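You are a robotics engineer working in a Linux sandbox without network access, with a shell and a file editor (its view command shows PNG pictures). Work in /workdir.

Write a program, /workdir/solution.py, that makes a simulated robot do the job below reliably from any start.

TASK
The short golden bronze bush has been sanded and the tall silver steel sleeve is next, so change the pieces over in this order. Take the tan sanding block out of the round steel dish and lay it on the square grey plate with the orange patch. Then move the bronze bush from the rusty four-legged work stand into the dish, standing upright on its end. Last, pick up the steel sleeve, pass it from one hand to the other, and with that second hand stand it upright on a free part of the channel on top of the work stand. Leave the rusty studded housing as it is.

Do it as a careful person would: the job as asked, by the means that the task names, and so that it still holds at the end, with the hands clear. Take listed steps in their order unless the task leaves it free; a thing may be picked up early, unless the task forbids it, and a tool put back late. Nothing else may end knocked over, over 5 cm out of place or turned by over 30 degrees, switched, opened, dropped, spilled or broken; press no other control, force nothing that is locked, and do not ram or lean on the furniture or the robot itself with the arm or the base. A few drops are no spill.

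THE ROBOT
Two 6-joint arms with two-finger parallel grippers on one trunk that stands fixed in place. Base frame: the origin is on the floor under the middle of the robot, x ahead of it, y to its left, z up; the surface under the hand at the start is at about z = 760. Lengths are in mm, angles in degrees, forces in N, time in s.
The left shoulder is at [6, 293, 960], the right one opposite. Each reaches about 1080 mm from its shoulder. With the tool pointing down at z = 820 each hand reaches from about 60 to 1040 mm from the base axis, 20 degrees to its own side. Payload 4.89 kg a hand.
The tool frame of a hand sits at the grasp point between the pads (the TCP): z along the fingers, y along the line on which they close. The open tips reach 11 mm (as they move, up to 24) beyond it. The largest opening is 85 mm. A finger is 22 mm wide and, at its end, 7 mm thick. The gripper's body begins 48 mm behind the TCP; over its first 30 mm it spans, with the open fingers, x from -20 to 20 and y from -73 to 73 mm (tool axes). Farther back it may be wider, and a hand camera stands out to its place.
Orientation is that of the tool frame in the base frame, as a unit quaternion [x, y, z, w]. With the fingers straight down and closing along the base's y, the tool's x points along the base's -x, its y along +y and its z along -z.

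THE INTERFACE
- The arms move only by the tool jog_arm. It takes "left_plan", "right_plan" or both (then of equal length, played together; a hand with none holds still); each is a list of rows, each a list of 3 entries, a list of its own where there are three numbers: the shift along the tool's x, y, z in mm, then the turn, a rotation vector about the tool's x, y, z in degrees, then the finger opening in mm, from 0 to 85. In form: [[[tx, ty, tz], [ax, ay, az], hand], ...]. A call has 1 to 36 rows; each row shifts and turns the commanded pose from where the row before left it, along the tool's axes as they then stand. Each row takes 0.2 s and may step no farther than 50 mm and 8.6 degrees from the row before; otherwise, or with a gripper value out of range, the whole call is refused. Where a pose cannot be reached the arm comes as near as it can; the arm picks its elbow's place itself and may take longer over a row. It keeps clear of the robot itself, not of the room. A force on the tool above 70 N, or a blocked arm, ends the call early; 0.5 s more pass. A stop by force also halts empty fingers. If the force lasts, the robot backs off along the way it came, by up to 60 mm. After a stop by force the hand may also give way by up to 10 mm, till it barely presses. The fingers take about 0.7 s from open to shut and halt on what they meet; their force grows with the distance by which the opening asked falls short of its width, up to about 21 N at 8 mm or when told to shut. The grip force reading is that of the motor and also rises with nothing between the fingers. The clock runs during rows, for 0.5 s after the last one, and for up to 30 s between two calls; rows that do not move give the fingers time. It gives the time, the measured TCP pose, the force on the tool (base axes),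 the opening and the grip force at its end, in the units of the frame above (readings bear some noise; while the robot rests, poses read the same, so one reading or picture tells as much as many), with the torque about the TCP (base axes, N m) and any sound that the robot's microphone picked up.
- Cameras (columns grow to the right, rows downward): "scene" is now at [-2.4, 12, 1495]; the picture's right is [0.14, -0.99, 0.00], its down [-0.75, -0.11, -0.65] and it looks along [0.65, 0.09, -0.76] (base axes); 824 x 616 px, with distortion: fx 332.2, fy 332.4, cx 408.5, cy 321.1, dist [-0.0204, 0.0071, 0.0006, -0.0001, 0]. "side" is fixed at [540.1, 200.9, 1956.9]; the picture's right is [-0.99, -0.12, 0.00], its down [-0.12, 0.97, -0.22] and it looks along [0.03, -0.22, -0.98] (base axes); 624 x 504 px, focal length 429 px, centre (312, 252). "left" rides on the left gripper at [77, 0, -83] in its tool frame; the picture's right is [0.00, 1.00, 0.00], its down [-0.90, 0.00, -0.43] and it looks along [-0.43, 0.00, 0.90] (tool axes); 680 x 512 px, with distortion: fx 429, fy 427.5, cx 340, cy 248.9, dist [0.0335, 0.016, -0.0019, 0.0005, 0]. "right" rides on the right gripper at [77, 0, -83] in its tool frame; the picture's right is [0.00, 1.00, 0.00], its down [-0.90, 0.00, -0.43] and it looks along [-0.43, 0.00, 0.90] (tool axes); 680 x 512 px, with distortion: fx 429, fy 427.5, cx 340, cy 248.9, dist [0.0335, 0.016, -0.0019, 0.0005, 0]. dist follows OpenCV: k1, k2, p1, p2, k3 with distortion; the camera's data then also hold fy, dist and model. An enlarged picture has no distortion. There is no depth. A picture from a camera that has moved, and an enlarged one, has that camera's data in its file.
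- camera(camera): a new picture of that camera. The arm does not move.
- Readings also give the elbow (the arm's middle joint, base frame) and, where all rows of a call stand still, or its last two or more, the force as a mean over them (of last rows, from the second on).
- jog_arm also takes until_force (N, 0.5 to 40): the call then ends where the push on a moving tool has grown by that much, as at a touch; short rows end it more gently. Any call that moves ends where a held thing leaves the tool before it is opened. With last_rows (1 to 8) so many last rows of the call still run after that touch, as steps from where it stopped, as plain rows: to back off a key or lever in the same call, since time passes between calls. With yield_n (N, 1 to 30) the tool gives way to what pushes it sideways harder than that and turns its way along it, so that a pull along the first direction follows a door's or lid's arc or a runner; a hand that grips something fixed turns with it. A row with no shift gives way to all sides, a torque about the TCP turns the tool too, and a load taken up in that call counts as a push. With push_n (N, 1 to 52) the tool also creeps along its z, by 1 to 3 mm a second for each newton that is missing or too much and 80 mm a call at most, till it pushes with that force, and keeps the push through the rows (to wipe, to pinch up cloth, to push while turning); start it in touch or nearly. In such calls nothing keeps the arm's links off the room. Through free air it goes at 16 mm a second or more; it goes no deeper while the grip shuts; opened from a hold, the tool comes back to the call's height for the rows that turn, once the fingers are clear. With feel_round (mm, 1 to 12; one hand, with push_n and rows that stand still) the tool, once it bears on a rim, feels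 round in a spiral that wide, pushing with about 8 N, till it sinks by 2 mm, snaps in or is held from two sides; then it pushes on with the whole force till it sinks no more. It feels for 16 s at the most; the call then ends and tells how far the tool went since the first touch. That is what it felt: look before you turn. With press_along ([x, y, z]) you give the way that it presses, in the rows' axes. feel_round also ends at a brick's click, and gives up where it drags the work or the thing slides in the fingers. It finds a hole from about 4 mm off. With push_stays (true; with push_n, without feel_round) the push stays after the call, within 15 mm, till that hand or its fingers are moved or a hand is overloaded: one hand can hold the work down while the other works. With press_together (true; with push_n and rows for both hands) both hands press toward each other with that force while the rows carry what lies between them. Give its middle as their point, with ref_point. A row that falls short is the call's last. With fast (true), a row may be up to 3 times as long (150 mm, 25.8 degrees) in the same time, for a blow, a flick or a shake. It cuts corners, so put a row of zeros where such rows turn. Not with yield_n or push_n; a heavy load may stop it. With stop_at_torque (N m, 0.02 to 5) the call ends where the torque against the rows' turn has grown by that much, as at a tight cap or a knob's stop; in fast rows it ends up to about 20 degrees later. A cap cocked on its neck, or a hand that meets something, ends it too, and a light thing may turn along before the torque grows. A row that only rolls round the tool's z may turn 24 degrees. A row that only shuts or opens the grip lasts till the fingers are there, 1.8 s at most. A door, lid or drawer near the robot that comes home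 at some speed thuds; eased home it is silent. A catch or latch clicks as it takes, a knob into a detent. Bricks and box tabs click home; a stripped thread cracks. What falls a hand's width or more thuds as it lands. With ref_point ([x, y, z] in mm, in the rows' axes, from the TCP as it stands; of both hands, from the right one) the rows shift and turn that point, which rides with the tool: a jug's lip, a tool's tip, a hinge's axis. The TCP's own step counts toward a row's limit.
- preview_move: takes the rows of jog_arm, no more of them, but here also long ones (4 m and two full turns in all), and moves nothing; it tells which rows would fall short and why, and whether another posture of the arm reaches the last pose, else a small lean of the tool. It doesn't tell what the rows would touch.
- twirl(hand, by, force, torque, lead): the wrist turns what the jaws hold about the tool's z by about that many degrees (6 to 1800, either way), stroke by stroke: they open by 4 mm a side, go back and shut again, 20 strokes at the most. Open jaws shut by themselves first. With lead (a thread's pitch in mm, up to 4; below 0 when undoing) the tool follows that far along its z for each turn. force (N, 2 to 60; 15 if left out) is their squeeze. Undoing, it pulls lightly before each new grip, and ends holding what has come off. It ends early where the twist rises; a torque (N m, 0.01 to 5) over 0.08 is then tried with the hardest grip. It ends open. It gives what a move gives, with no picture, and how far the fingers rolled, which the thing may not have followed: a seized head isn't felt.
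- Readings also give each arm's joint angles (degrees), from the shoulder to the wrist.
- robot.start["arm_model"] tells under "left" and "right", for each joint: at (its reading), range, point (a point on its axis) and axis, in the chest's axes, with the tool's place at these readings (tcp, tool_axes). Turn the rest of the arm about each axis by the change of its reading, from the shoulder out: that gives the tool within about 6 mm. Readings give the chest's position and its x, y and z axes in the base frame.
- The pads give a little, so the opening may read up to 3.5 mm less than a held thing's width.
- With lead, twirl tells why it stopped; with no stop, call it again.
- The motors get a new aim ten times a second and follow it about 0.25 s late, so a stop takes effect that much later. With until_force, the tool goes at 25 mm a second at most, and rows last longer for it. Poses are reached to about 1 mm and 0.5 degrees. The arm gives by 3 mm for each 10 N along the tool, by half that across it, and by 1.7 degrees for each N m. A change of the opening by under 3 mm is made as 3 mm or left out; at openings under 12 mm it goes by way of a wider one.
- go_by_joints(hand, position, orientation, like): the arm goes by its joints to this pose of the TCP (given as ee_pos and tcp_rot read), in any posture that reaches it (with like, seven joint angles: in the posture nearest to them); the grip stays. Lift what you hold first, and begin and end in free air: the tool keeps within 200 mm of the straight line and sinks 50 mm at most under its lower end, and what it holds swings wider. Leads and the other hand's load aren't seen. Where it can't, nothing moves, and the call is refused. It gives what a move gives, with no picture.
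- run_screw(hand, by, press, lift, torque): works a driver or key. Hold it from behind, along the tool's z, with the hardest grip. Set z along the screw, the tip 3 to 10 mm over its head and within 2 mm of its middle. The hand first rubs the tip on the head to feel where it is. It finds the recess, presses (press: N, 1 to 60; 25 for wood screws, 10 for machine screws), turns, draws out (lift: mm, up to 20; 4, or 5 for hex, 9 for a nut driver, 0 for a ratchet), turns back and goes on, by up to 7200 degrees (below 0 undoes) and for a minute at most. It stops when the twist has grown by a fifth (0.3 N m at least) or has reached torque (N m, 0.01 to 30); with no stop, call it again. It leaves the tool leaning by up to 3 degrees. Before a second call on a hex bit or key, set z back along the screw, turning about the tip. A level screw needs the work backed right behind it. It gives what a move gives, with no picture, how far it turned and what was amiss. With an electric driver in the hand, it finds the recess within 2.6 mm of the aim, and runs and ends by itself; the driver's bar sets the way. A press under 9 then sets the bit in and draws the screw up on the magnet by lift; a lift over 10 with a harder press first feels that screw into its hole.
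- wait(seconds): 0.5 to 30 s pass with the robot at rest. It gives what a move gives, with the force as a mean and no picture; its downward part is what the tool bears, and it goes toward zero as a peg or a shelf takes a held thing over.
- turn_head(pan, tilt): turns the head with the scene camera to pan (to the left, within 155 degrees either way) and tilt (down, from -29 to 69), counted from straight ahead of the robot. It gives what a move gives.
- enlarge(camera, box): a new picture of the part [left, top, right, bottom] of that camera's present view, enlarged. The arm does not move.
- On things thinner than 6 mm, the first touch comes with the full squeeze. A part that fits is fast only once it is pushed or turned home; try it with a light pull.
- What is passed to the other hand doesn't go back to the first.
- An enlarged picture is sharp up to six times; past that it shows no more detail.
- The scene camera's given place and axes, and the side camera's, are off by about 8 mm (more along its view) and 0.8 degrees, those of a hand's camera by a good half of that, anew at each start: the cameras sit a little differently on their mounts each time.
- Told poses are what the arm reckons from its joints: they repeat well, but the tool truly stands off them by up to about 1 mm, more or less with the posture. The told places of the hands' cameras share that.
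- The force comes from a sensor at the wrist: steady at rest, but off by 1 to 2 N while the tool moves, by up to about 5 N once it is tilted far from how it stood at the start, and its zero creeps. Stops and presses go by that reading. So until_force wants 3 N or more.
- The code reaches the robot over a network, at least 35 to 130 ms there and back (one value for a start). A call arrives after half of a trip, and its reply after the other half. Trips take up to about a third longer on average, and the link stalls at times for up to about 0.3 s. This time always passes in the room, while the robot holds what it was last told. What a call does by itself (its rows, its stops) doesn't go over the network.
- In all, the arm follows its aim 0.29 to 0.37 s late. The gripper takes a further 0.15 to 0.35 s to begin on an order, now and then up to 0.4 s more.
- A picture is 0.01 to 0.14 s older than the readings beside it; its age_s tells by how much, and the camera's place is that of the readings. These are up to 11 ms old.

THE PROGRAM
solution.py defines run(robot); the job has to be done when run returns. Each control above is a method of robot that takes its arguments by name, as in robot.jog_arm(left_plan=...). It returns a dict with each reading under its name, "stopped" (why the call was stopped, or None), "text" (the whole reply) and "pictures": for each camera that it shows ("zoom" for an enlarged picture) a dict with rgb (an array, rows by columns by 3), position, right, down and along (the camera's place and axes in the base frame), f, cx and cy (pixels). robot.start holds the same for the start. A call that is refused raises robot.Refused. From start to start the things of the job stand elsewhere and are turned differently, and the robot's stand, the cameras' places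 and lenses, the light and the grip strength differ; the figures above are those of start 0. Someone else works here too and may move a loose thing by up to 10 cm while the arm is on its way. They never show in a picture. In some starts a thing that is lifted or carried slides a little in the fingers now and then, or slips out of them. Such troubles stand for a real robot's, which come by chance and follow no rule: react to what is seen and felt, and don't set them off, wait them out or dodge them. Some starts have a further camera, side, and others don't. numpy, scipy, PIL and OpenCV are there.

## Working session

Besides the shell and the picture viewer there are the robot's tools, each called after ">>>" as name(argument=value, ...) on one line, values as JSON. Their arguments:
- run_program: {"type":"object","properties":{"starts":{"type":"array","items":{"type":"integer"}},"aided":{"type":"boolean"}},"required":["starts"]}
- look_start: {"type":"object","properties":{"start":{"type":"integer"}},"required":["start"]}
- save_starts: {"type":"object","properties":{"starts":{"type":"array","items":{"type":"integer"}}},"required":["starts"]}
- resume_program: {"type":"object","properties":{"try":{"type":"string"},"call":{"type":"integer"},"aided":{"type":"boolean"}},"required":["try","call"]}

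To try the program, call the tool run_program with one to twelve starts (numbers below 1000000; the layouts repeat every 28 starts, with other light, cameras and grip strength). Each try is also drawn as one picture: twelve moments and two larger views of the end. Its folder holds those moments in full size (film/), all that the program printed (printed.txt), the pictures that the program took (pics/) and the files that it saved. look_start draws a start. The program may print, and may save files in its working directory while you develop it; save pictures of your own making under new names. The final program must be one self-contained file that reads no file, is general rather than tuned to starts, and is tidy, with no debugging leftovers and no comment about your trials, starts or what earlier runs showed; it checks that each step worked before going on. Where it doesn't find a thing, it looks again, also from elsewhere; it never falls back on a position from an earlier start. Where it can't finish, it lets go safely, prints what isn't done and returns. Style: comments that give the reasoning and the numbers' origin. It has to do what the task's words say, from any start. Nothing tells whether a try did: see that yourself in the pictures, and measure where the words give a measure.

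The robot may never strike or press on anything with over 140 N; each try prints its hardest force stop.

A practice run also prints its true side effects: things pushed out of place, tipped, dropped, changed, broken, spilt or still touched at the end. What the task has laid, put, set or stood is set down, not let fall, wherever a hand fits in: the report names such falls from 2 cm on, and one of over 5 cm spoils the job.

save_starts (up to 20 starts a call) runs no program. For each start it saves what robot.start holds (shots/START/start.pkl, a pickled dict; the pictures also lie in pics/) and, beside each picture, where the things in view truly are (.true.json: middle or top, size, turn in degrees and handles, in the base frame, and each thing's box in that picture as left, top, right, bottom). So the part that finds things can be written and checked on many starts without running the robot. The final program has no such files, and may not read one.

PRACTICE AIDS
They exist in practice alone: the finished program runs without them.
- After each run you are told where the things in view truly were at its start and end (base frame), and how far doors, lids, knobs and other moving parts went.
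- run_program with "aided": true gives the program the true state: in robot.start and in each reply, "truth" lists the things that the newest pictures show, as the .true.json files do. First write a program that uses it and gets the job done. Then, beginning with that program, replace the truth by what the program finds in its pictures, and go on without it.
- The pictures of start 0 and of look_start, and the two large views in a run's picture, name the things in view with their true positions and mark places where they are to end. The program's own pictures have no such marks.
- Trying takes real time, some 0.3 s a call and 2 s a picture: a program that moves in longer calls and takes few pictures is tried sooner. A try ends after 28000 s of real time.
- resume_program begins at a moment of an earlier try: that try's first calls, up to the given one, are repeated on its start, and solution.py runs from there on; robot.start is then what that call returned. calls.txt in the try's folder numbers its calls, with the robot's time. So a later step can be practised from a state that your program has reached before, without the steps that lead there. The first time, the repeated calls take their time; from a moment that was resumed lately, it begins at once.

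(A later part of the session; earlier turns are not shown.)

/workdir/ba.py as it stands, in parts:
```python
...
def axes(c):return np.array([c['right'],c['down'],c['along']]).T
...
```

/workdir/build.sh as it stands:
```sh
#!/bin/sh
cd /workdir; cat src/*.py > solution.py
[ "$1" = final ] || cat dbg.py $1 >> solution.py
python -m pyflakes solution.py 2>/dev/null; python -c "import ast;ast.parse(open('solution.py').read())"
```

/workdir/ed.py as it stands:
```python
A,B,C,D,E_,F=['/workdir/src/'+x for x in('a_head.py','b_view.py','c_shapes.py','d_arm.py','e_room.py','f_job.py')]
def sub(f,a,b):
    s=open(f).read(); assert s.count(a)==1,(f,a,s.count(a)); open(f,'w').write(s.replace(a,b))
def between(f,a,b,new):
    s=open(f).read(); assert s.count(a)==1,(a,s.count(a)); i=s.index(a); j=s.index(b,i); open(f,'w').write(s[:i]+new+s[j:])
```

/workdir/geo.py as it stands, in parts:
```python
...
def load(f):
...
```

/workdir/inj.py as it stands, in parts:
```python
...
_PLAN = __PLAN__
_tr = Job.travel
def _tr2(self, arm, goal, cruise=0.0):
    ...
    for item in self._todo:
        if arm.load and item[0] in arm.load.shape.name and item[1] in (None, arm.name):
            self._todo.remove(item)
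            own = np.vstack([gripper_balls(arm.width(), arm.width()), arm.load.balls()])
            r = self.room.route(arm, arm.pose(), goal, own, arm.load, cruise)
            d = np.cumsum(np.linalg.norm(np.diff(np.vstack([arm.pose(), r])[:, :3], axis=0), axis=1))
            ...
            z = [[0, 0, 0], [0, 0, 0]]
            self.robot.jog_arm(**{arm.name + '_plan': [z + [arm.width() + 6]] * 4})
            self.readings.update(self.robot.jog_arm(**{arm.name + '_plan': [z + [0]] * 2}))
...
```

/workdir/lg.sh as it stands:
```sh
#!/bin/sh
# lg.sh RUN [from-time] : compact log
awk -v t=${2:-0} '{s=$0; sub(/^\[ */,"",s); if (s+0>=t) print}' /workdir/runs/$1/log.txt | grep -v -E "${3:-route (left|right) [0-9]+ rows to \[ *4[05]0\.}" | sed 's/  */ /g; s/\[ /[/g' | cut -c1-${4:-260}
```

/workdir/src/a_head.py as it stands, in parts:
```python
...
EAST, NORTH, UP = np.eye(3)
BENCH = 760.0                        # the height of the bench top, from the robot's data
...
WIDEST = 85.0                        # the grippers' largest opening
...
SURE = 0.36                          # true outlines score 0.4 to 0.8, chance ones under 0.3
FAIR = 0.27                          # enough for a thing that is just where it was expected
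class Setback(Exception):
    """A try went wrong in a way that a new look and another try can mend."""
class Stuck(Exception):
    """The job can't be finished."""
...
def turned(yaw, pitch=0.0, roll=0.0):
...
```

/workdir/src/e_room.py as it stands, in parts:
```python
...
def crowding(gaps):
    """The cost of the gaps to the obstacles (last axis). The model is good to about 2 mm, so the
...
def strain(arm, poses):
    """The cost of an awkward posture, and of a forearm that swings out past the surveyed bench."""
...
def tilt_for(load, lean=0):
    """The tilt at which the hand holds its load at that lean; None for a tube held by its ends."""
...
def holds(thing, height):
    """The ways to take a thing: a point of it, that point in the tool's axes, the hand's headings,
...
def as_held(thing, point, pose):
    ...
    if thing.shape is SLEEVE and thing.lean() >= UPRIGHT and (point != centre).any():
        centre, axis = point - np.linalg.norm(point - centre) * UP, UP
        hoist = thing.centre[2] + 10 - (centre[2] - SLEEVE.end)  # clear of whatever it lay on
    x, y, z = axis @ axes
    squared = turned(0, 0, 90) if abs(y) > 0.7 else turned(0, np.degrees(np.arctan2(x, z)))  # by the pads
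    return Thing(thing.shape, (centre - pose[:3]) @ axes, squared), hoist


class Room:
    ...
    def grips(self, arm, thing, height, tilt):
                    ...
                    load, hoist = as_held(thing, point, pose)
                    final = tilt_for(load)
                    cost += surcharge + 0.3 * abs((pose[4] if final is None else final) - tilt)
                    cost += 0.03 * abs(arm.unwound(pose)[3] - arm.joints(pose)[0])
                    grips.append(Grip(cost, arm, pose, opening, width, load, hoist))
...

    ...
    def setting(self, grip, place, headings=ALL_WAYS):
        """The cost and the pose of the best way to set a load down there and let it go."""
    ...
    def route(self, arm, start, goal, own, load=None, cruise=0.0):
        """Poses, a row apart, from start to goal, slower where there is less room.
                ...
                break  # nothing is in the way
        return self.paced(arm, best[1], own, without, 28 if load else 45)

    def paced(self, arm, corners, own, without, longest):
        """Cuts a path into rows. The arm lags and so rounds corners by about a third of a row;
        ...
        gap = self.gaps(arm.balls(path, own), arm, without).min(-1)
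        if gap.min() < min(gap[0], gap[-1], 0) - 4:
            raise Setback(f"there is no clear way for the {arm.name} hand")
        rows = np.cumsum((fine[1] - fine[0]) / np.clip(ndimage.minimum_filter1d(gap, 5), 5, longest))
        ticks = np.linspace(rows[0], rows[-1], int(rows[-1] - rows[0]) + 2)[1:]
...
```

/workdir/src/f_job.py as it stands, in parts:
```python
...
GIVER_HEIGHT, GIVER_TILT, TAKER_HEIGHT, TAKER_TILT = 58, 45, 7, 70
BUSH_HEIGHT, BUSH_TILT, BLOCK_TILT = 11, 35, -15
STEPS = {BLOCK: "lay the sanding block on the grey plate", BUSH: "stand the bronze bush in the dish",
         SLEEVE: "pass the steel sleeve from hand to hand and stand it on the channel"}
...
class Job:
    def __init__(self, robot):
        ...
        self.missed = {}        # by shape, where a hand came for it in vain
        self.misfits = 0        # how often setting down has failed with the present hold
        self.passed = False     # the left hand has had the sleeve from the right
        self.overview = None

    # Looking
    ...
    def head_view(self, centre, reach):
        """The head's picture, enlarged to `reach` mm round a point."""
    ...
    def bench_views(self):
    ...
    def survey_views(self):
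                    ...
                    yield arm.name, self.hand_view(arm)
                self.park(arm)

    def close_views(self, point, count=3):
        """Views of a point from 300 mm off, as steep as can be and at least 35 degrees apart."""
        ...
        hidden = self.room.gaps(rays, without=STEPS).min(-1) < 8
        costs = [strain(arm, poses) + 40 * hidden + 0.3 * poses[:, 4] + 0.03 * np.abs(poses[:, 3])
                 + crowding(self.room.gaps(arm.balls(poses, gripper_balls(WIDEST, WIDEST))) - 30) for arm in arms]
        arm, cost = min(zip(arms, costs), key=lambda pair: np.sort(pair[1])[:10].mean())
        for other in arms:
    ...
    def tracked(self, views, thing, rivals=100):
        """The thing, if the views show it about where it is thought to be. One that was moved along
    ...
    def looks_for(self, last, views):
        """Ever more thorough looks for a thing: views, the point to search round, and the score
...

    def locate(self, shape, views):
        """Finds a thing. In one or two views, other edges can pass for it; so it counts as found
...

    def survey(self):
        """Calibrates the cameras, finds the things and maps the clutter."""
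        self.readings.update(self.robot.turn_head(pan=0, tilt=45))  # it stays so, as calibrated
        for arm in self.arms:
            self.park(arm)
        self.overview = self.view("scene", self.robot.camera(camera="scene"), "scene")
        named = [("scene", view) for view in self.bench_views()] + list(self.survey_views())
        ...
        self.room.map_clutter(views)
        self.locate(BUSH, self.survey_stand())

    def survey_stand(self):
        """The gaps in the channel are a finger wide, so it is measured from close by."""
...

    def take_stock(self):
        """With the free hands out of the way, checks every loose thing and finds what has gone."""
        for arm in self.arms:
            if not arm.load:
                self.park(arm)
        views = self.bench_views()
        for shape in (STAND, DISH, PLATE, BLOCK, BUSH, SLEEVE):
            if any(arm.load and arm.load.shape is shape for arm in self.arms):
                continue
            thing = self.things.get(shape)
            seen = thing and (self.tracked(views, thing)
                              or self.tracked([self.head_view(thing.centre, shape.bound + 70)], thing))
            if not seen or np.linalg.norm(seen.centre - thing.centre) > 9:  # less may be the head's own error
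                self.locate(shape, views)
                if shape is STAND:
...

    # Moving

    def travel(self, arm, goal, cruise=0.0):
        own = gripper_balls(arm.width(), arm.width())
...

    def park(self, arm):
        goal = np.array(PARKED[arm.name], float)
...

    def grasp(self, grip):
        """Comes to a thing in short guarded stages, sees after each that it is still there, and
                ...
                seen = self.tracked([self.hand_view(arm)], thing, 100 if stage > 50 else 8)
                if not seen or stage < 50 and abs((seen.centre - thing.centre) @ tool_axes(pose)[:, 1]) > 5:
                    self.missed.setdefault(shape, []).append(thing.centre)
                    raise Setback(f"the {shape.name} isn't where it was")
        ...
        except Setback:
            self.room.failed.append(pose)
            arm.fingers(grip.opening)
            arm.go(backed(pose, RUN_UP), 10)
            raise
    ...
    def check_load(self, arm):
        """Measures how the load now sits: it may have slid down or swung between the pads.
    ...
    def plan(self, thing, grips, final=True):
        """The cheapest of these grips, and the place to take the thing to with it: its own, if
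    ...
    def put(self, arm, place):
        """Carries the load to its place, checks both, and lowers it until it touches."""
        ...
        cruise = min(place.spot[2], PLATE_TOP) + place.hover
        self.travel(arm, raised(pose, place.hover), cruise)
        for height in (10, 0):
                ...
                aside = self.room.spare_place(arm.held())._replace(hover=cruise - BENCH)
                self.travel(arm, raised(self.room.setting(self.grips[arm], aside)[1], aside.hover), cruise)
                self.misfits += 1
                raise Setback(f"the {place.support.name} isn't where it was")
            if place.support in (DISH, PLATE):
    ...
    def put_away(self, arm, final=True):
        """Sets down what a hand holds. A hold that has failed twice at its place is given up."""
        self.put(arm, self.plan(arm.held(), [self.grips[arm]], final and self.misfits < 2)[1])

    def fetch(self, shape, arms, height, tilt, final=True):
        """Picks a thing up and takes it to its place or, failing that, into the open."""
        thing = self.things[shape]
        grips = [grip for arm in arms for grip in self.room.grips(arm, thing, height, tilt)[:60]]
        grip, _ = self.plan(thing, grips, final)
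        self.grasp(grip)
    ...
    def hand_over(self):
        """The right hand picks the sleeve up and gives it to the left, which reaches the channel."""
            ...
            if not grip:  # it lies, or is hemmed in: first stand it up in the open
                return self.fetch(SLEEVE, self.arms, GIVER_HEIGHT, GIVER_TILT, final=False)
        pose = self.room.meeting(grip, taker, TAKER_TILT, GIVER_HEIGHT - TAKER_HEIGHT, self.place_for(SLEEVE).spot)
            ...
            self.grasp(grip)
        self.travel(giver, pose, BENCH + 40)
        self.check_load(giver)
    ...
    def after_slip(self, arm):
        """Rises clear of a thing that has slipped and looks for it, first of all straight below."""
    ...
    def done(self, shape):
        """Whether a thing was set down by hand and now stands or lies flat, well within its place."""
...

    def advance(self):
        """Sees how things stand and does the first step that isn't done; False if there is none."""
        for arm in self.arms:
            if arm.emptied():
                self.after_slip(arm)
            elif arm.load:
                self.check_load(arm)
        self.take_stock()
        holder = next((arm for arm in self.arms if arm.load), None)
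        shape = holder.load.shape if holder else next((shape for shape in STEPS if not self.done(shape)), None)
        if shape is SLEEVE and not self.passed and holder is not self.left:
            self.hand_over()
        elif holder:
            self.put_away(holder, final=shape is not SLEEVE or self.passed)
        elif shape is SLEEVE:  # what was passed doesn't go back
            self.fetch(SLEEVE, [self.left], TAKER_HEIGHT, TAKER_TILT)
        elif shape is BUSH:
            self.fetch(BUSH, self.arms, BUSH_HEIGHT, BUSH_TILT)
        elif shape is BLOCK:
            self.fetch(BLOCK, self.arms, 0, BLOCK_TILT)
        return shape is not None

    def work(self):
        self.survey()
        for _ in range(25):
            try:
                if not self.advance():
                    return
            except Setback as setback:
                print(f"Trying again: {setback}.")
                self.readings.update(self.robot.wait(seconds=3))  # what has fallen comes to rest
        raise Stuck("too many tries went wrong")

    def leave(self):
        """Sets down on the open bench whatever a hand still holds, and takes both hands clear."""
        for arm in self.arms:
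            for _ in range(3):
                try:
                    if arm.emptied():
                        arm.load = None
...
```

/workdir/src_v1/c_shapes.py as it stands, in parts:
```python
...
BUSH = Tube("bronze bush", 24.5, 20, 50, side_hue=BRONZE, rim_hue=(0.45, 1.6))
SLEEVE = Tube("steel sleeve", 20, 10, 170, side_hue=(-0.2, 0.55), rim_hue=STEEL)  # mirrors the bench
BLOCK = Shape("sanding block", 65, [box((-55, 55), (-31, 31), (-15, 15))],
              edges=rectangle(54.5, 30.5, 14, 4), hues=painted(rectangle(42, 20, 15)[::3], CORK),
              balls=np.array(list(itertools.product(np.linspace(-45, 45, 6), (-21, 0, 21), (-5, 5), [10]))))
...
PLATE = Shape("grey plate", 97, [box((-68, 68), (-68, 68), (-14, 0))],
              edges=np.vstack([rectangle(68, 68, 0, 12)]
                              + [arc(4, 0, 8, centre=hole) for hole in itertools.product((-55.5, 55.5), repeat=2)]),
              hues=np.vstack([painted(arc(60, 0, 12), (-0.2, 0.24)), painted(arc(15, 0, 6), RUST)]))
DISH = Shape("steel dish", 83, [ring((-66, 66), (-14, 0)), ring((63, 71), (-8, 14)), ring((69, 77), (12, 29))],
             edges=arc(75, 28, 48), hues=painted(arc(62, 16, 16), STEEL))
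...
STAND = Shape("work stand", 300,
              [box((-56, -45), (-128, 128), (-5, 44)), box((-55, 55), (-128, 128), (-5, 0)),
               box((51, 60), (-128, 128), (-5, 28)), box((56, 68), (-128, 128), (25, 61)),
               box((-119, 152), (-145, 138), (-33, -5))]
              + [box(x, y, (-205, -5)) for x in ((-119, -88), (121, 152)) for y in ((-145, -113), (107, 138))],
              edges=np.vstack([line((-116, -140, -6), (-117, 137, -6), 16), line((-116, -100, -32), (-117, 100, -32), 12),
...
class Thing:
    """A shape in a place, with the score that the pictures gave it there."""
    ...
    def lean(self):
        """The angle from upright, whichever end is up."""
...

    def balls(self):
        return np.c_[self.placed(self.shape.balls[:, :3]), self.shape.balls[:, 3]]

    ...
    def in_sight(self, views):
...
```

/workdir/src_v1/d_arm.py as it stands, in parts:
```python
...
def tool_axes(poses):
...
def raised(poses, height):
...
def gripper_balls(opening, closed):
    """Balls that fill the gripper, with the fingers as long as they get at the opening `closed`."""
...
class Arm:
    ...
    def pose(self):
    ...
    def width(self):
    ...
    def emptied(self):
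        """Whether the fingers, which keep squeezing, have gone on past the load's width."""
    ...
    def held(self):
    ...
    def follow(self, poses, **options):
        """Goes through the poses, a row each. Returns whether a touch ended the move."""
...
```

```bash
cd /workdir && rm -rf src_v2 && cp -r src src_v2 && cat > e1.py <<'E'
from ed import *
# --- which end is the top
sub(C,'''    def balls(self):
        return np.c_[self.placed''','''    def succeeding(self, last):
        """A tube that was `last` elsewhere, with z toward the end that was its top. The ends look
        alike, but one that has toppled has its top away from where it stood."""
        top = UP if self.lean() < 60 else self.centre - last.centre if last.lean() < 60 else last.axes[:, 2]
        sign = np.copysign(1, top @ self.axes[:, 2])
        return Thing(self.shape, self.centre, self.axes * (1, sign, sign), self.score)

    def balls(self):
        return np.c_[self.placed''')
sub(E_,'''        centre, axis = point - np.linalg.norm(point - centre) * UP, UP
''','''        off = (point - centre) @ axis
        centre, axis = point - abs(off) * UP, np.sign(off) * UP
''')
sub(E_,'''    squared = turned(0, 0, 90) if abs(y) > 0.7 else turned(0, np.degrees(np.arctan2(x, z)))  # by the pads
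''','''    # The flat pads square it up.
    squared = turned(0, 0, -90 * np.sign(y)) if abs(y) > 0.7 else turned(0, np.degrees(np.arctan2(x, z)))
''')
sub(E_,'''                    final = tilt_for(load)
                    cost += surcharge + 0.3 * abs((pose[4] if final is None else final) - tilt)
''','''                    final = np.r_[pose[:4], pose[4] if tilt_for(load) is None else tilt_for(load)]
                    cost += surcharge + 0.3 * abs(final[4] - tilt)
                    cost += 150 * (tool_axes(final)[2] @ load.axes[:, 2] < -0.7)  # the other end up
''')
# --- routes
sub(E_,'own, without, 28 if load else 45)','own, without)')
sub(E_,'def paced(self, arm, corners, own, without, longest):','def paced(self, arm, corners, own, without):')
sub(E_,'min(gap[0], gap[-1], 0) - 4','min(gap[0], 0) - 4')
sub(E_,'5, longest))','5, 45))')
between(F,'    def travel(self','    def park(self','''    def travel(self, arm, goal):
        own = gripper_balls(arm.width(), arm.width())
        if arm.follow(self.room.route(arm, arm.pose(), goal, own)):
            raise Setback(f"the {arm.name} arm met something on its way")

    def carry(self, arm, goal, cruise):
        """Takes a load along slowly and stops at any change of force, so that one that slides down
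        to the bench isn't dragged over, and one that falls isn't thrown."""
        arm.go(raised(arm.pose(), 12), 4)  # taking up its weight would count as such a change
        own = np.vstack([gripper_balls(arm.width(), arm.width()), arm.load.balls()])
        if arm.follow(self.room.route(arm, arm.pose(), goal, own, arm.load, cruise), until_force=6):
            raise Setback(f"the {arm.load.shape.name} touched something on its way")

''')
sub(F,'self.travel(arm, raised(pose, place.hover), cruise)','self.carry(arm, raised(pose, place.hover), cruise)')
sub(F,'self.travel(giver, pose, BENCH + 40)','self.carry(giver, pose, BENCH + 40)')
sub(F,'''                self.travel(arm, raised(self.room.setting(self.grips[arm], aside)[1], aside.hover), cruise)
                self.misfits += 1
''','''                self.carry(arm, raised(self.room.setting(self.grips[arm], aside)[1], aside.hover), cruise)
                self.relocate(place.support, self.bench_views())
''')
sub(F,'''            self.room.failed.append(pose)
            self.misfits += 1
''','''            self.room.failed.append(pose)
''')
# --- looking
sub(F,'''        costs = [strain(arm, poses) + 40 * hidden + 0.3 * poses[:, 4] + 0.03 * np.abs(poses[:, 3])
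                 + crowding(self.room.gaps(arm.balls(poses, gripper_balls(WIDEST, WIDEST))) - 30) for arm in arms]
''','''        costs = []
        for arm in arms:  # the other arm makes way, unless it holds something
            gaps = self.room.gaps(arm.balls(poses, gripper_balls(WIDEST, WIDEST)), arm if len(arms) == 1 else None)
            costs.append(strain(arm, poses) + crowding(gaps - 30) + 40 * hidden
                         + 0.3 * poses[:, 4] + 0.03 * np.abs(poses[:, 3]))
''')
between(F,'    def locate(self','    def survey(self','''    def find(self, shape, views, last):
        """Finds a thing. In one or two views, other edges can pass for it; so it counts as found
        only when it fits three views, taken from close by if need be."""
        best = None
        for views, around, least in self.looks_for(last, views):
            guesses = [guess for guess in self.guesses(views, shape, around) if guess.score > least]
            for k, guess in enumerate(guesses[:5]):
                if any(np.linalg.norm(guess.centre - other.centre) < 40 for other in guesses[:k]):
                    continue
                if guess.score < SURE + 0.08 or guess.in_sight(views) < 2.5:
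                    self.things[shape] = guess  # the hand keeps off it while it looks
                    close = self.close_views(guess.centre)
                    del self.things[shape]
                    hits = self.guesses(close, shape, guess.centre)
                    guess = next((hit for hit in hits if hit.in_sight(close) > 2.3), None)
                if guess and guess.score > (best.score if best else FAIR):
                    best = guess
                if best and best.score > SURE:
                    return best
        if not best:
            self.set_down.discard(shape)
            raise Stuck(f"the {shape.name} is nowhere to be seen")
        return best  # half hidden, it seems; the hand checks it on its way there

    def locate(self, shape, views):
        """Finds a thing and notes its place. If that fails, the hands keep off its last place."""
        last = thing = self.things.pop(shape, None)
        try:
            thing = self.find(shape, views, last)
        finally:
            self.things.pop(shape, None)
            if thing:
                self.things[shape] = thing.succeeding(last) if last and isinstance(shape, Tube) else thing

    def relocate(self, shape, views):
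        self.locate(shape, views)
        if shape is STAND:
            self.survey_stand()
        self.make_way()

''')
sub(F,'''        self.locate(BUSH, self.survey_stand())
''','''        self.locate(BUSH, self.survey_stand())
        self.surveyed = True
''')
sub(F,'''        self.readings.update(self.robot.turn_head(pan=0, tilt=45))  # it stays so, as calibrated
        for arm in self.arms:
            self.park(arm)
''','''        self.readings.update(self.robot.turn_head(pan=0, tilt=45))  # it stays so, as calibrated
        self.make_way()
''')
between(F,'    def take_stock(self','    # Moving','''    def take_stock(self):
        """With the free hands out of the way, checks every loose thing and finds what has gone.
        What a loaded arm hides has to wait until that arm is free."""
        self.make_way()
        views = self.bench_views()
        for shape in (STAND, DISH, PLATE, BLOCK, BUSH, SLEEVE):
            thing = self.things.get(shape)
            if self.holder() and (not thing or thing.in_sight(views) < 1):
                continue
            seen = self.tracked(views, thing) or self.tracked([self.head_view(thing.centre, shape.bound + 70)], thing)
            if not seen or np.linalg.norm(seen.centre - thing.centre) > 9:  # less may be the head's own error
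                self.relocate(shape, views)

''')
sub(F,'''    def grasp(self, grip):''','''    def make_way(self):
        for arm in self.arms:
            if not arm.load:
                self.park(arm)

    def holder(self):
        return next((arm for arm in self.arms if arm.load), None)

    def grasp(self, grip):''')
sub(F,'''        self.park(arm)
        self.locate(thing.shape, self.bench_views())''','''        self.make_way()
        self.relocate(thing.shape, self.bench_views())''')
sub(F,'''                if not seen or stage < 50 and abs((seen.centre - thing.centre) @ tool_axes(pose)[:, 1]) > 5:
''','''                play = 2 + (grip.opening - grip.width) / 4
                if not seen or stage < 50 and abs((seen.centre - thing.centre) @ tool_axes(pose)[:, 1]) > play:
''')
sub(F,'''        self.misfits = 0        # how often setting down has failed with the present hold
''','''        self.setbacks = 0       # how many tries have failed since the last grasp
''')
sub(F,'''        self.overview = None
''','''        self.surveyed, self.overview = False, None
''')
sub(F,'''        self.misfits = 0
''','''        self.setbacks = 0
''')
sub(F,'''        """Sets down what a hand holds. A hold that has failed twice at its place is given up."""
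        self.put(arm, self.plan(arm.held(), [self.grips[arm]], final and self.misfits < 2)[1])
''','''        self.put(arm, self.plan(arm.held(), [self.grips[arm]], final)[1])
''')
sub(F,'''        """Picks a thing up and takes it to its place or, failing that, into the open."""
        thing = self.things[shape]
        grips = [grip for arm in arms for grip in self.room.grips(arm, thing, height, tilt)[:60]]
''','''        """Picks a thing up and takes it to its place or, failing that, into the open. `arms` tells
        which hands may do it, and the surcharge for each."""
        thing = self.things[shape]
        grips = [grip._replace(cost=grip.cost + surcharge) for arm, surcharge in arms.items()
                 for grip in self.room.grips(arm, thing, height, tilt)[:60]]
''')
sub(F,'self.fetch(SLEEVE, self.arms, GIVER_HEIGHT','self.fetch(SLEEVE, {giver: 0, taker: 60}, GIVER_HEIGHT')
between(F,'    def advance(self','    def leave(self','''    def advance(self):
        """Sees how things stand and does the first step that isn't done; False if there is none."""
        for arm in self.arms:
            if arm.emptied():
                self.after_slip(arm)
        holder = self.holder()
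        if holder:
            self.check_load(holder)
            if self.setbacks > 2:  # a fresh start, with both hands free to look
                self.put_away(holder, final=False)
                return True
        self.take_stock()
        shape = holder.load.shape if holder else next((shape for shape in STEPS if not self.done(shape)), None)
        if shape is SLEEVE and not self.passed and holder is not self.left:
            self.hand_over()
        elif holder:
            self.put_away(holder, final=shape is not SLEEVE or self.passed)
        elif shape is SLEEVE:  # what was passed doesn't go back
            self.fetch(SLEEVE, {self.left: 0}, TAKER_HEIGHT, TAKER_TILT)
        elif shape is BUSH:
            self.fetch(BUSH, dict.fromkeys(self.arms, 0), BUSH_HEIGHT, BUSH_TILT)
        elif shape is BLOCK:
            self.fetch(BLOCK, dict.fromkeys(self.arms, 0), 0, BLOCK_TILT)
        return shape is not None

    def work(self):
        for _ in range(30):
            try:
                if not self.surveyed:
                    self.survey()
                if not self.advance():
                    return
            except Setback as setback:
                print(f"Trying again: {setback}.")
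                self.setbacks += 1
                self.readings.update(self.robot.wait(seconds=3))  # what has fallen comes to rest
        raise Stuck("too many tries went wrong")

''')
s=open('inj.py').read().replace('Job.travel','Job.carry').replace("            self._todo.remove(item)\n","            self._todo.remove(item)\n            arm.go(raised(arm.pose(), 12), 4)\n").replace('arm.width() + 6]] * 4','arm.width() + 9]] * 5')
open('inj.py','w').write(s)
E
python e1.py && ./build.sh
```

```text
(no output)
```

>>> run_program(starts=[12,3,8,0,13,14])

```text
start 12: the program ran to its end; ended at 384 s after 198 calls; force stops 0; side effects: none; picture: runs/018_start12/film.png
truly, at the start (base frame, mm): sanding block middle [580.0, 100.0, 793.0], turned -90.0 degrees; motor base plate middle [452.0, -200.0, 767.0], turned 131.0 degrees; bronze bush middle [933.0, 207.0, 990.0], turned -90.0 degrees; nut dish top [580.0, 100.0, 774.0], turned -90.0 degrees; shaft sleeve middle [443.0, 209.0, 845.0], turned 121.0 degrees; work stand channel top [951.0, 140.0, 965.0], turned -75.0 degrees; lattice gate middle [577.0, -586.0, 1183.0], turned to 0.0 degrees (shut 32.0, open -35.0)
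truly, at the end (base frame, mm): sanding block middle [451.0, -204.0, 789.0], turned -90.0 degrees; motor base plate middle [452.0, -200.0, 767.0], turned 131.0 degrees; bronze bush middle [581.0, 100.0, 799.0], turned -38.0 degrees; nut dish top [580.0, 100.0, 774.0], turned -90.0 degrees; shaft sleeve middle [934.0, 205.0, 1051.0], turned -138.0 degrees; work stand channel top [951.0, 140.0, 965.0], turned -75.0 degrees; lattice gate middle [577.0, -586.0, 1183.0], turned to 0.0 degrees (shut 32.0, open -35.0); slatted gate leaf middle [464.0, -641.0, 1186.0], turned to 0.0 degrees (shut 0.0, open 170.0)
truly, parts that move: lattice gate turns from 32 (shut) to -35 (open) degrees: 0 at the start, 0 to 0 on the way, 0 at the end; slatted gate leaf turns from 0 (shut) to 170 (open) degrees: 0 at the start, 0 to 0 on the way, 0 at the end
Trying again: the steel sleeve touched something on its way.
Trying again: the steel sleeve touched something on its way.
Trying again: the steel sleeve touched something on its way.
Done: the block is on the plate, the bush in the dish and the sleeve on the channel.

start 3: the program ran to its end; ended at 357 s after 184 calls; force stops 0; side effects: none; picture: runs/018_start3/film.png
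truly, at the start (base frame, mm): sanding block middle [630.0, 0.0, 793.0], turned -90.0 degrees; motor base plate middle [507.0, -355.0, 767.0], turned -169.0 degrees; bronze bush middle [983.0, 107.0, 990.0], turned -90.0 degrees; nut dish top [630.0, 0.0, 774.0], turned -90.0 degrees; shaft sleeve middle [445.0, 135.0, 845.0], turned -20.0 degrees
truly, at the end (base frame, mm): sanding block middle [506.0, -351.0, 789.0], turned -90.0 degrees; motor base plate middle [507.0, -355.0, 767.0], turned -169.0 degrees; bronze bush middle [629.0, -1.0, 799.0], turned -30.0 degrees; nut dish top [630.0, 0.0, 774.0], turned -90.0 degrees; shaft sleeve middle [983.0, 107.0, 1050.0], turned -81.0 degrees; work stand channel top [1001.0, 40.0, 965.0], turned -75.0 degrees
truly, parts that move: lattice gate turns from 32 (shut) to -35 (open) degrees: 0 at the start, 0 to 0 on the way, 0 at the end; slatted gate leaf turns from 0 (shut) to 170 (open) degrees: 0 at the start, 0 to 0 on the way, 0 at the end
Trying again: the steel sleeve touched something on its way.
Trying again: the steel sleeve touched something on its way.
Trying again: the steel sleeve touched something on its way.
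Trying again: the steel sleeve touched something on its way.
Done: the block is on the plate, the bush in the dish and the sleeve on the channel.

start 8: the program ran to its end; ended at 320 s after 142 calls; force stops 0; side effects: none; picture: runs/018_start8/film.png
truly, at the start (base frame, mm): sanding block middle [580.0, 50.0, 793.0], turned -90.0 degrees; motor base plate middle [432.0, -148.0, 767.0], turned 165.0 degrees; bronze bush middle [933.0, 157.0, 990.0], turned -90.0 degrees; nut dish top [580.0, 50.0, 774.0], turned -90.0 degrees; shaft sleeve middle [468.0, 45.0, 845.0], turned -83.0 degrees; lattice gate middle [576.0, -636.0, 1183.0], turned to 0.0 degrees (shut 32.0, open -35.0)
truly, at the end (base frame, mm): sanding block middle [432.0, -148.0, 789.0], turned -80.0 degrees; motor base plate middle [432.0, -148.0, 767.0], turned 165.0 degrees; bronze bush middle [581.0, 49.0, 799.0], turned 159.0 degrees; nut dish top [580.0, 50.0, 774.0], turned -90.0 degrees; shaft sleeve middle [932.0, 156.0, 1050.0], turned -51.0 degrees; work stand channel top [951.0, 90.0, 965.0], turned -75.0 degrees; lattice gate middle [576.0, -636.0, 1183.0], turned to 0.0 degrees (shut 32.0, open -35.0); slatted gate leaf middle [464.0, -691.0, 1186.0], turned to 0.0 degrees (shut 0.0, open 170.0)
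truly, parts that move: lattice gate turns from 32 (shut) to -35 (open) degrees: 0 at the start, 0 to 0 on the way, 0 at the end; slatted gate leaf turns from 0 (shut) to 170 (open) degrees: 0 at the start, 0 to 0 on the way, 0 at the end
Done: the block is on the plate, the bush in the dish and the sleeve on the channel.

start 0: the program ran to its end; ended at 2812 s after 940 calls; force stops 9, the hardest at 105 N; side effects: shaft sleeve tipped; shaft sleeve on the floor; gate was changed; picture: runs/018_start0/film.png
truly, at the start (base frame, mm): sanding block middle [580.0, 0.0, 793.0], turned -90.0 degrees; motor base plate middle [506.0, -276.0, 767.0], turned -103.0 degrees; bronze bush middle [933.0, 107.0, 990.0], turned -90.0 degrees; nut dish top [580.0, 0.0, 774.0], turned -90.0 degrees; shaft sleeve middle [464.0, 401.0, 845.0], turned 177.0 degrees; work stand channel top [951.0, 40.0, 965.0], turned -75.0 degrees
truly, at the end (base frame, mm): sanding block middle [506.0, -275.0, 789.0], turned -90.0 degrees; motor base plate middle [506.0, -276.0, 767.0], turned -103.0 degrees; bronze bush middle [580.0, -1.0, 799.0], turned -90.0 degrees; nut dish top [580.0, 0.0, 774.0], turned -90.0 degrees; shaft sleeve middle [354.0, 326.0, 20.0], turned 8.0 degrees; work stand channel top [951.0, 40.0, 965.0], turned -75.0 degrees
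truly, parts that move: lattice gate turns from 32 (shut) to -35 (open) degrees: 0 at the start, 0 to 12.9 on the way, 12.9 at the end; slatted gate leaf turns from 0 (shut) to 170 (open) degrees: 0 at the start, 0 to 0 on the way, 0 at the end
Trying again: the steel sleeve touched something on its way.
Trying again: the right arm met something on its way.
Trying again: the right hand got no proper hold of the steel sleeve.
Trying again: the right hand got no proper hold of the steel sleeve.
Trying again: the right hand got no proper hold of the steel sleeve.
Trying again: the steel sleeve isn't where it was.
Trying again: the right arm met something on its way.
Trying again: the right arm met something on its way.
Trying again: the right arm met something on its way.
Trying again: the right arm met something on its way.
Trying again: the right arm met something on its way.
Trying again: the right arm met something on its way.
Trying again: the right arm met something on its way.
Trying again: the right arm met something on its way.
Trying again: the right arm met something on its way.
Can't finish: no hand has room to take the steel sleeve and set it down.
Not done: pass the steel sleeve from hand to hand and stand it on the channel.

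start 13: the program ran to its end; ended at 294 s after 132 calls; force stops 0; side effects: none; picture: runs/018_start13/film.png
truly, at the start (base frame, mm): sanding block middle [530.0, 100.0, 793.0], turned -90.0 degrees; motor base plate middle [490.0, -184.0, 767.0], turned 78.0 degrees; bronze bush middle [883.0, 207.0, 990.0], turned -90.0 degrees; nut dish top [530.0, 100.0, 774.0], turned -90.0 degrees; shaft sleeve middle [502.0, 366.0, 845.0], turned 49.0 degrees; work stand channel top [901.0, 140.0, 965.0], turned -75.0 degrees; lattice gate middle [526.0, -586.0, 1183.0], turned to 0.0 degrees (shut 32.0, open -35.0)
truly, at the end (base frame, mm): sanding block middle [490.0, -182.0, 789.0], turned -90.0 degrees; motor base plate middle [490.0, -184.0, 767.0], turned 78.0 degrees; bronze bush middle [530.0, 98.0, 799.0], turned -95.0 degrees; nut dish top [531.0, 100.0, 774.0], turned -90.0 degrees; shaft sleeve middle [879.0, 209.0, 1050.0], turned 125.0 degrees; work stand channel top [901.0, 140.0, 965.0], turned -75.0 degrees; lattice gate middle [526.0, -586.0, 1183.0], turned to 0.0 degrees (shut 32.0, open -35.0); slatted gate leaf middle [414.0, -641.0, 1186.0], turned to 0.0 degrees (shut 0.0, open 170.0)
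truly, parts that move: lattice gate turns from 32 (shut) to -35 (open) degrees: 0 at the start, 0 to 0 on the way, 0 at the end; slatted gate leaf turns from 0 (shut) to 170 (open) degrees: 0 at the start, 0 to 0 on the way, 0 at the end
Done: the block is on the plate, the bush in the dish and the sleeve on the channel.

start 14: the program ran to its end; ended at 339 s after 160 calls; force stops 0; side effects: none; picture: runs/018_start14/film.png
truly, at the start (base frame, mm): sanding block middle [530.0, 50.0, 793.0], turned -90.0 degrees; motor base plate middle [432.0, -234.0, 767.0], turned 113.0 degrees; bronze bush middle [883.0, 157.0, 990.0], turned -90.0 degrees; nut dish top [530.0, 50.0, 774.0], turned -90.0 degrees; shaft sleeve middle [584.0, 178.0, 845.0], turned 133.0 degrees; work stand channel top [901.0, 90.0, 965.0], turned -75.0 degrees; scale flake middle [898.0, 188.0, 967.0], turned 20.0 degrees
truly, at the end (base frame, mm): sanding block middle [431.0, -237.0, 789.0], turned -90.0 degrees; motor base plate middle [432.0, -234.0, 767.0], turned 113.0 degrees; bronze bush middle [531.0, 50.0, 799.0], turned -120.0 degrees; nut dish top [531.0, 50.0, 774.0], turned -90.0 degrees; shaft sleeve middle [881.0, 157.0, 1050.0], turned -171.0 degrees; work stand channel top [901.0, 90.0, 965.0], turned -75.0 degrees; lattice gate middle [527.0, -636.0, 1183.0], turned to 0.0 degrees (shut 32.0, open -35.0); slatted gate leaf middle [414.0, -691.0, 1186.0], turned to 0.0 degrees (shut 0.0, open 170.0)
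truly, parts that move: lattice gate turns from 32 (shut) to -35 (open) degrees: 0 at the start, 0 to 0 on the way, 0 at the end; slatted gate leaf turns from 0 (shut) to 170 (open) degrees: 0 at the start, 0 to 0 on the way, 0 at the end
Trying again: what was held has slipped out of the fingers.
Done: the block is on the plate, the bush in the dish and the sleeve on the channel.
```

```bash
cd /workdir && ./lg.sh 018_start0 205 'route (left|right) [0-9]+ rows to \[ *4[05]0\.|tracked 2v OK (stand|dish|plate|block|bush)' 260 | head -120
```

```text
[206.0] jog right 7 [450.2 365.5 946.1 70. 45.3] w85.0 F[-0.2 1.4 0.5] 
[206.0] tracked 1v OK sleeve[464.3 404.6 845. ] lean0 yaw0 s0.72 d[-0. -0.4 0. ] vis1.0 far0.72@0 
[208.1] jog right 6 [456.5 382. 927.2 70. 44.9] w85.0 F[-0.4 1.4 0.6] 
[208.1] tracked 1v OK sleeve[465. 407.7 845. ] lean0 yaw0 s0.60 d[0.6 3.1 0. ] vis1.0 far0.60@3 
[210.2] jog right 6 [462.2 399.3 908.4 70. 44.9] w85.0 F[-0.2 1.2 1.2] 
[210.2] tracked 1v OK sleeve[466.7 409.7 845. ] lean0 yaw0 s0.77 d[2.3 5.1 0. ] vis1.0 far0.77@6 
[213.0] jog right 2 [462.2 399.2 908.2 70.1 44.9] w39.5 F[0. 1.3 1.2] 
[214.5] jog right 4 [461.7 399. 919.5 70. 44.7] w39.5 F[-0.2 1.7 -11.1] 
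[214.5] route right 10 rows to [687.5 142.5 953.7 105. 45. ] gap [30. 47. 45. 45. 45. 45. 45. 45. 45. 49.] via [[466, 395, 934], [481, 377, 952], [507, 348, 950], [533, 319, 950], [558, 289, 950], [584, 260, 950], [610, 230, 950], [636, 201, 950], [662, 172, 9
[228.1] jog right 10 [654.1 180.2 949.9 99.8 45.2] w39.5 F[-0.2 1.4 0.9] stopped in row 9 (right hand): the force on the tool changed 
[228.1] SETBACK the steel sleeve touched something on its way
[236.2] jog right 10 [658.1 153.1 1038. 99.8 45.2] w0.0 F[0.2 1.2 0.5] 
[240.5] jog right 18 [398.8 -300. 1228. 0. 0.5] w0.0 F[0.6 -0.1 0.1] 
[242.7] jog right 2 [398.9 -300. 1228. -0.1 0.3] w84.7 F[0.8 0.2 0.3] 
[242.7] guesses 2v None sleeve[441.1 -274.2 780. ] lean90 yaw77 s0.41 | sleeve[1042.9 292.4 780. ] lean90 yaw101 s0.36 | sleeve[1018. 58.6 780. ] lean90 yaw105 s0.34 (16.1s)
[242.7] route left 10 rows to [680.2 202.4 1036.6 30. -25. ] gap [100. 100. 100. 100. 100. 100. 100. 86. 90. 90.] 
[261.8] jog left 10 [680.3 202.1 1036.5 30.1 -25.1] w85.0 F[-0.1 -0.2 1.8] 
[261.8] route left 7 rows to [553.9 186.5 1012.3 0. 15. ] gap [94. 74. 80. 89. 89. 100. 100.] 
[264.1] jog left 7 [554. 186.6 1012.5 0. 15.2] w85.0 F[-0.9 0.1 0.1] 
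[264.1] route left 8 rows to [603.3 271.9 1012.3 -60. 15. ] gap [100. 100. 100. 100. 100. 100. 100. 100.] 
[266.5] jog left 8 [603.5 271.7 1012.3 -59.9 15.2] w85.0 F[-0.5 -0.3 0.3] 
[266.5] guesses 3v [652.6 186.5 845.1] sleeve[668.4 258.5 814. ] lean65 yaw-62 s0.13 | sleeve[653.7 254.6 797.2] lean78 yaw-41 s0.12 | sleeve[697.6 120.7 797.2] lean78 yaw-143 s0.11 (4.1s)
[266.5] route left 13 rows to [540. 340. 1200. 40. -20.] gap [100. 100. 100. 100. 100. 100. 100. 100. 100. 100. 100. 100. 100.] 
[274.2] jog left 13 [539. 339.8 1199.4 39.7 -19.6] w85.0 F[0. -0.1 1.1] 
[274.2] route left 7 rows to [710. 330. 1190. 0. -5.] gap [100. 100. 100. 100. 100. 100. 100.] 
[276.4] jog left 7 [710.4 330.6 1189.5 0.2 -5.2] w85.0 F[0.1 0.1 -0.2] 
[276.4] route left 7 rows to [670. 130. 1190. -45. -15.] gap [100. 100. 100. 100. 95. 89. 86.] 
[278.7] jog left 7 [669.7 130.5 1189.4 -45.3 -15.2] w85.0 F[0.2 -0.4 1.5] 
[278.7] route left 7 rows to [520. 140. 1200. -90. -25.] gap [98. 100. 100. 100. 100. 100. 100.] 
[281.0] jog left 7 [520.5 139.3 1199.9 -89.6 -24.9] w85.0 F[0.7 -1.5 0.1] 
[284.4] jog left 13 [450.2 419.9 1230.6 -0.3 0. ] w85.0 F[-0.5 -0.8 0.2] 
[284.4] route right 7 rows to [540. -340. 1200. -40. -20.] gap [100. 100. 100. 100. 100. 100. 100.] 
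[286.6] jog right 7 [540.4 -339.9 1200.1 -40.1 -20.2] w84.7 F[0.2 0.1 0.5] 
[286.6] route right 7 rows to [710. -330. 1190. -0. -5.] gap [100. 100. 100. 100. 100. 100. 100.] 
[288.8] jog right 7 [709.6 -329.5 1190.7 0.2 -4.8] w84.7 F[0. -0.1 -0.1] 
[288.8] route right 7 rows to [670. -130. 1190. 45. -15.] gap [100. 100. 100. 100. 100. 100. 100.] 
[291.1] jog right 7 [670.2 -129.9 1189.9 44.7 -14.9] w84.7 F[0. -0.2 0. ] 
[291.1] route right 7 rows to [520. -140. 1200. 90. -25.] gap [100. 100. 100. 100. 100. 100. 100.] 
[293.3] jog right 7 [520.2 -141.1 1200.7 90.2 -24.9] w84.7 F[0.9 -0.7 -0.7] 
[296.6] jog right 12 [399.8 -299.4 1229.7 0.1 -0.2] w84.7 F[0.6 0. 0. ] 
[296.6] guesses 10v None sleeve[451. -279. 787.4] lean88 yaw76 s0.31 | sleeve[1117.6 596.7 780. ] lean90 yaw25 s0.31 | sleeve[1058.7 228.9 845. ] lean0 yaw0 s0.25 (86.2s)
[296.6] route right 7 rows to [482.9 -279. 978.9 0. -25. ] gap [100. 100. 100. 100. 100. 100. 100.] 
[328.7] jog right 7 [484.5 -280.1 979.7 -0.1 -24.8] w84.7 F[0.5 0.3 0.1] 
[328.7] route right 10 rows to [401.7 -193.5 954.6 -60. 15. ] gap [100. 100. 100. 100. 100. 100. 100. 100. 100. 82.] 
[331.6] jog right 10 [401.2 -193.3 954.6 -60.2 15.4] w84.7 F[0.4 -0.3 -0.5] 
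[331.6] route right 8 rows to [500.3 -193.5 954.6 -120. 15. ] gap [99. 100. 100. 100. 100. 100. 100. 100.] 
[334.1] jog right 8 [500.5 -193.2 953.7 -119.9 15.1] w84.7 F[0.6 -0.3 0.1] 
[334.1] guesses 3v [451. -279. 787.4] sleeve[452.8 -273.7 797.2] lean78 yaw-103 s0.26 | sleeve[441.5 -264.9 811.2] lean78 yaw97 s0.23 | sleeve[453.7 -251.3 797.2] lean78 yaw92 s0.22 (10.2s)
[348.3] jog right 16 [399.5 -301. 1229.5 0. 0.1] w84.7 F[0.2 -0.1 -0.3] 
[348.3] route left 17 rows to [1011.7 490.7 903.4 45. 35. ] gap [100. 100. 100. 100. 100. 100. 100. 76. 64.] 
[352.7] jog left 17 [1010.9 493.1 903. 45. 35.1] w85.0 F[-0.4 -1.4 0.5] 
[352.7] route left 6 rows to [967.8 596.7 903.4 0. 35. ] gap [78. 88. 100. 100. 100. 100.] 
[354.7] jog left 6 [967.8 596.9 903.5 -0. 35.2] w85.0 F[-1.3 -0.7 -0.3] 
[354.7] route left 4 rows to [987.8 671.6 903.4 -30. 35. ] gap [100. 100. 100. 100.] 
[356.4] jog left 4 [987.2 671.8 903.1 -29.6 34.7] w85.0 F[-1.2 -0.2 0. ] 
[356.4] guesses 3v [1117.6 596.7 780. ] sleeve[1169.1 529.9 797.2] lean78 yaw113 s0.15 | sleeve[1111.1 535. 780. ] lean90 yaw81 s0.14 | sleeve[1167.3 535.3 797.2] lean78 yaw-123 s0.13 (5.0s)
[356.4] route left 11 rows to [949.4 292. 992.5 -30. 25. ] gap [100. 100. 100. 100. 100. 100. 100. 97. 87. 76. 55.] 
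[364.5] jog left 11 [949.1 292.9 994.9 -30.2 25.3] w85.0 F[-1.1 0. -0.3] 
[364.5] route left 5 rows to [983.7 358.7 968.4 -60. 35. ] gap [66. 67. 70. 68. 53.] 
[366.3] jog left 5 [984. 358.2 967.2 -60.1 35. ] w85.0 F[-0.9 0.1 0.6] 
[366.3] route left 7 rows to [936.8 261.5 992.5 -15. 25. ] gap [64. 74. 77. 77. 70. 56. 41.] 
[368.6] jog left 7 [936.9 261.5 993.1 -14.9 25. ] w85.0 F[-1.1 0. 0.1] 
[368.6] guesses 3v [1058.7 228.9 845. ] sleeve[958.3 182.9 1051.7] lean20 yaw-4 s0.47 | sleeve[927.8 159.3 1051.7] lean20 yaw-71 s0.45 | sleeve[951.2 176.6 1051.7] lean20 yaw108 s0.42 (8.0s)
[380.3] jog left 14 [450. 420.2 1228.7 -0.1 0.3] w85.0 F[0. 0.3 1. ] 
[380.3] route right 16 rows to [733.7 -229.8 971.5 105. -25. ] gap [100. 100. 100. 100. 100. 100. 78. 88.] 
[384.2] jog right 16 [733.8 -230.4 971.1 105. -25.3] w84.7 F[0.4 -0.9 -1.1] 
[384.2] route right 14 rows to [643.3 -260.6 947.2 0. 15. ] gap [78. 92. 70. 81. 79. 79. 82. 85. 96. 100. 100. 100. 100. 100.] 
[389.3] jog right 21 [643.9 -260.9 947.2 -0. 15.5] w84.7 F[0.7 -0.4 -0.1] 
[389.3] route right 8 rows to [692.7 -175.2 947.2 -60. 15. ] gap [100. 100. 87. 82. 78. 76. 100. 84.] 
[391.8] jog right 8 [692.9 -174.9 945.5 -60. 15.1] w84.7 F[0.2 -0.6 -0.1] 
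[391.8] guesses 3v [742. -260.6 780. ] sleeve[738.9 -267.8 780. ] lean90 yaw62 s0.24 | sleeve[734.5 -251.4 797.2] lean78 yaw70 s0.21 | sleeve[740. -240.5 797.2] lean78 yaw-126 s0.21 (5.6s)
[391.8] route right 11 rows to [928.2 -497.9 968.4 -60. 35. ] gap [97. 76. 84. 85. 77. 78. 82. 95. 88. 82. 77.] 
[400.5] jog right 11 [928.2 -498.1 970.2 -60.1 34.8] w84.7 F[0. -1.1 -1.2] 
[400.5] route right 7 rows to [881.3 -595. 992.5 -15. 25. ] gap [80. 82. 92. 100. 100. 100. 100.] 
[402.7] jog right 7 [890.3 -572.7 1013. -22.5 27.2] w84.7 F[0.4 -1.2 -1.3] stopped in row 7 (right hand): the arm was blocked; the comm 
[402.7] SETBACK the right arm met something on its way
[410.0] jog right 15 [400.8 -299.2 1230.8 -0.1 0. ] w84.7 F[0.5 -0.2 0.3] 
[410.0] tracked 2v NO sleeve[634.4 201.8 845.1] lean0 yaw100 s0.01 d[-18.2 15.3 0. ] vis2.0 far0.20@103 
[410.0] tracked 1v NO sleeve[648.1 202.2 845.1] lean0 yaw100 s0.00 d[-4.5 15.8 0. ] vis1.0 far0.19@103 
[410.0] guesses 2v None sleeve[441.4 -274.3 780. ] lean90 yaw77 s0.41 | sleeve[1043.1 292.6 780. ] lean90 yaw101 s0.37 | sleeve[1017.8 58.8 780. ] lean90 yaw105 s0.34 (17.8s)
[410.0] route left 10 rows to [680.2 202.4 1036.6 30. -25. ] gap [100. 100. 100. 100. 100. 100. 100. 86. 90. 90.] 
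[431.5] jog left 10 [679.9 202. 1036.2 30.1 -25.1] w85.0 F[-0.7 -0.4 2.2] 
[431.5] route left 7 rows to [553.9 186.5 1012.3 0. 15. ] gap [100. 83. 80. 89. 90. 100. 100.] 
[433.8] jog left 7 [553.9 187. 1012. 0.1 15.4] w85.0 F[-1.3 -0.7 0.1] 
[433.8] route left 8 rows to [603.3 271.9 1012.3 -60. 15. ] gap [100. 100. 100. 100. 100. 100. 100. 100.] 
[436.2] jog left 8 [603.7 271.5 1011.8 -60.1 15.1] w85.0 F[-1.7 0.1 1.6] 
[436.2] guesses 3v [652.6 186.5 845.1] sleeve[665.2 287.7 780. ] lean90 yaw119 s0.15 | sleeve[669.6 255.6 814. ] lean65 yaw-62 s0.14 | sleeve[679.3 261.5 797.2] lean78 yaw-51 s0.12 (4.6s)
[436.2] route left 13 rows to [540. 340. 1200. 40. -20.] gap [100. 100. 100. 100. 100. 100. 100. 100. 100. 100. 100. 100. 100.] 
[444.4] jog left 13 [541. 339.7 1200. 39.9 -20.2] w85.0 F[-0.6 -0.4 1.9] 
[444.4] route left 7 rows to [710. 330. 1190. 0. -5.] gap [100. 100. 100. 100. 100. 100. 100.] 
[446.7] jog left 7 [709.6 330.4 1189.8 0. -5.2] w85.0 F[-0.6 -0.7 0.9] 
[446.7] route left 7 rows to [670. 130. 1190. -45. -15.] gap [100. 100. 100. 100. 95. 89. 86.] 
[449.0] jog left 7 [670.2 129.6 1190.1 -45.2 -14.8] w85.0 F[0. -1. 1.4] 
[449.0] route left 7 rows to [520. 140. 1200. -90. -25.] gap [99. 100. 100. 100. 100. 100. 100.] 
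[451.2] jog left 7 [520.2 139.3 1200. -89.7 -25.1] w85.0 F[-0.2 -1.3 0.5] 
[454.7] jog left 13 [450.6 420.4 1230. 0. 0. ] w85.0 F[-0.6 -0.2 0.8] 
[454.7] route right 7 rows to [540. -340. 1200. -40. -20.] gap [100. 100. 100. 100. 100. 100. 100.] 
[456.8] jog right 7 [540. -340.2 1199.7 -40.1 -19.9] w84.7 F[0.2 0.3 -0.1] 
[456.8] route right 7 rows to [710. -330. 1190. -0. -5.] gap [100. 100. 100. 100. 100. 100. 100.] 
[459.1] jog right 7 [710.2 -328.8 1189.7 0.3 -5. ] w84.7 F[1.2 -0.5 -0.4] 
[459.1] route right 7 rows to [670. -130. 1190. 45. -15.] gap [100. 100. 100. 100. 100. 100. 100.] 
[462.3] jog right 7 [670.4 -130.9 1189.7 44.7 -15.2] w84.7 F[0.9 -0.5 -0.4] 
[462.3] route right 7 rows to [520. -140. 1200. 90. -25.] gap [100. 100. 100. 100. 100. 100. 100.] 
[465.5] jog right 7 [520.4 -139.5 1199.5 90.2 -25.2] w84.7 F[0.9 -0.8 -0.9] 
[468.7] jog right 12 [399.9 -300.1 1229.4 0.2 -0.1] w84.7 F[0.9 0.1 0. ] 
[468.7] guesses 10v None sleeve[1126.2 600.7 780. ] lean90 yaw25 s0.40 | sleeve[449. -279.6 780. ] lean90 yaw79 s0.28 | sleeve[879.2 -272.1 780. ] lean90 yaw118 s0.27 (87.6s)
[468.7] route left 17 rows to [1020.2 494.7 903.4 45. 35. ] gap [100. 100. 100. 100. 100. 100. 100. 71. 73.] 
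[502.9] jog left 17 [1020.5 494.8 905.4 45.1 35. ] w85.0 F[-0.6 -1.4 0.6] 
[502.9] route left 6 rows to [976.3 600.7 903.4 0. 35. ] gap [81. 88. 100. 100. 100. 100.] 
[504.9] jog left 6 [976.7 600.8 903.8 0. 35.2] w85.0 F[-0.9 -1. -0.6] 
[504.9] route left 4 rows to [996.4 675.6 903.4 -30. 35. ] gap [100. 100. 100. 100.] 
[506.5] jog left 4 [996.5 676.4 902.7 -30.2 34.8] w85.0 F[-1.9 0.3 -0.3] 
[506.5] guesses 3v [1126.2 600.7 780. ] sleeve[1200.7 525.6 780. ] lean90 yaw80 s0.16 | sleeve[1168.7 625.1 814. ] lean65 yaw106 s0.14 | sleeve[1171.1 531.4 797.2] lean78 yaw110 s0.14 (4.4s)
[515.2] jog left 17 [449.1 418.2 1227.2 0.2 0.2] w85.0 F[-1.7 0.4 0.6] 
[515.2] route right 7 rows to [480.9 -279.6 971.5 0. -25. ] gap [100. 100. 100. 100. 100. 100. 100.] 
[518.3] jog right 7 [481.7 -280.6 971.7 -0.2 -24.6] w84.7 F[0.9 0.2 0.2] 
[518.3] route right 10 rows to [399.7 -194.2 947.2 -60. 15. ] gap [100. 100. 100. 100. 100. 100. 100. 100. 100. 78.] 
[521.2] jog right 10 [399.5 -193.7 947.9 -60. 14.8] w84.7 F[0.3 -0.5 -0.4] 
[521.2] route right 8 rows to [498.3 -194.2 947.2 -120. 15. ] gap [96. 100. 100. 100. 100. 100. 100. 100.] 
[523.7] jog right 8 [498.4 -194.6 947.1 -120.1 15. ] w84.7 F[0.8 -0.1 -0.1] 
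```

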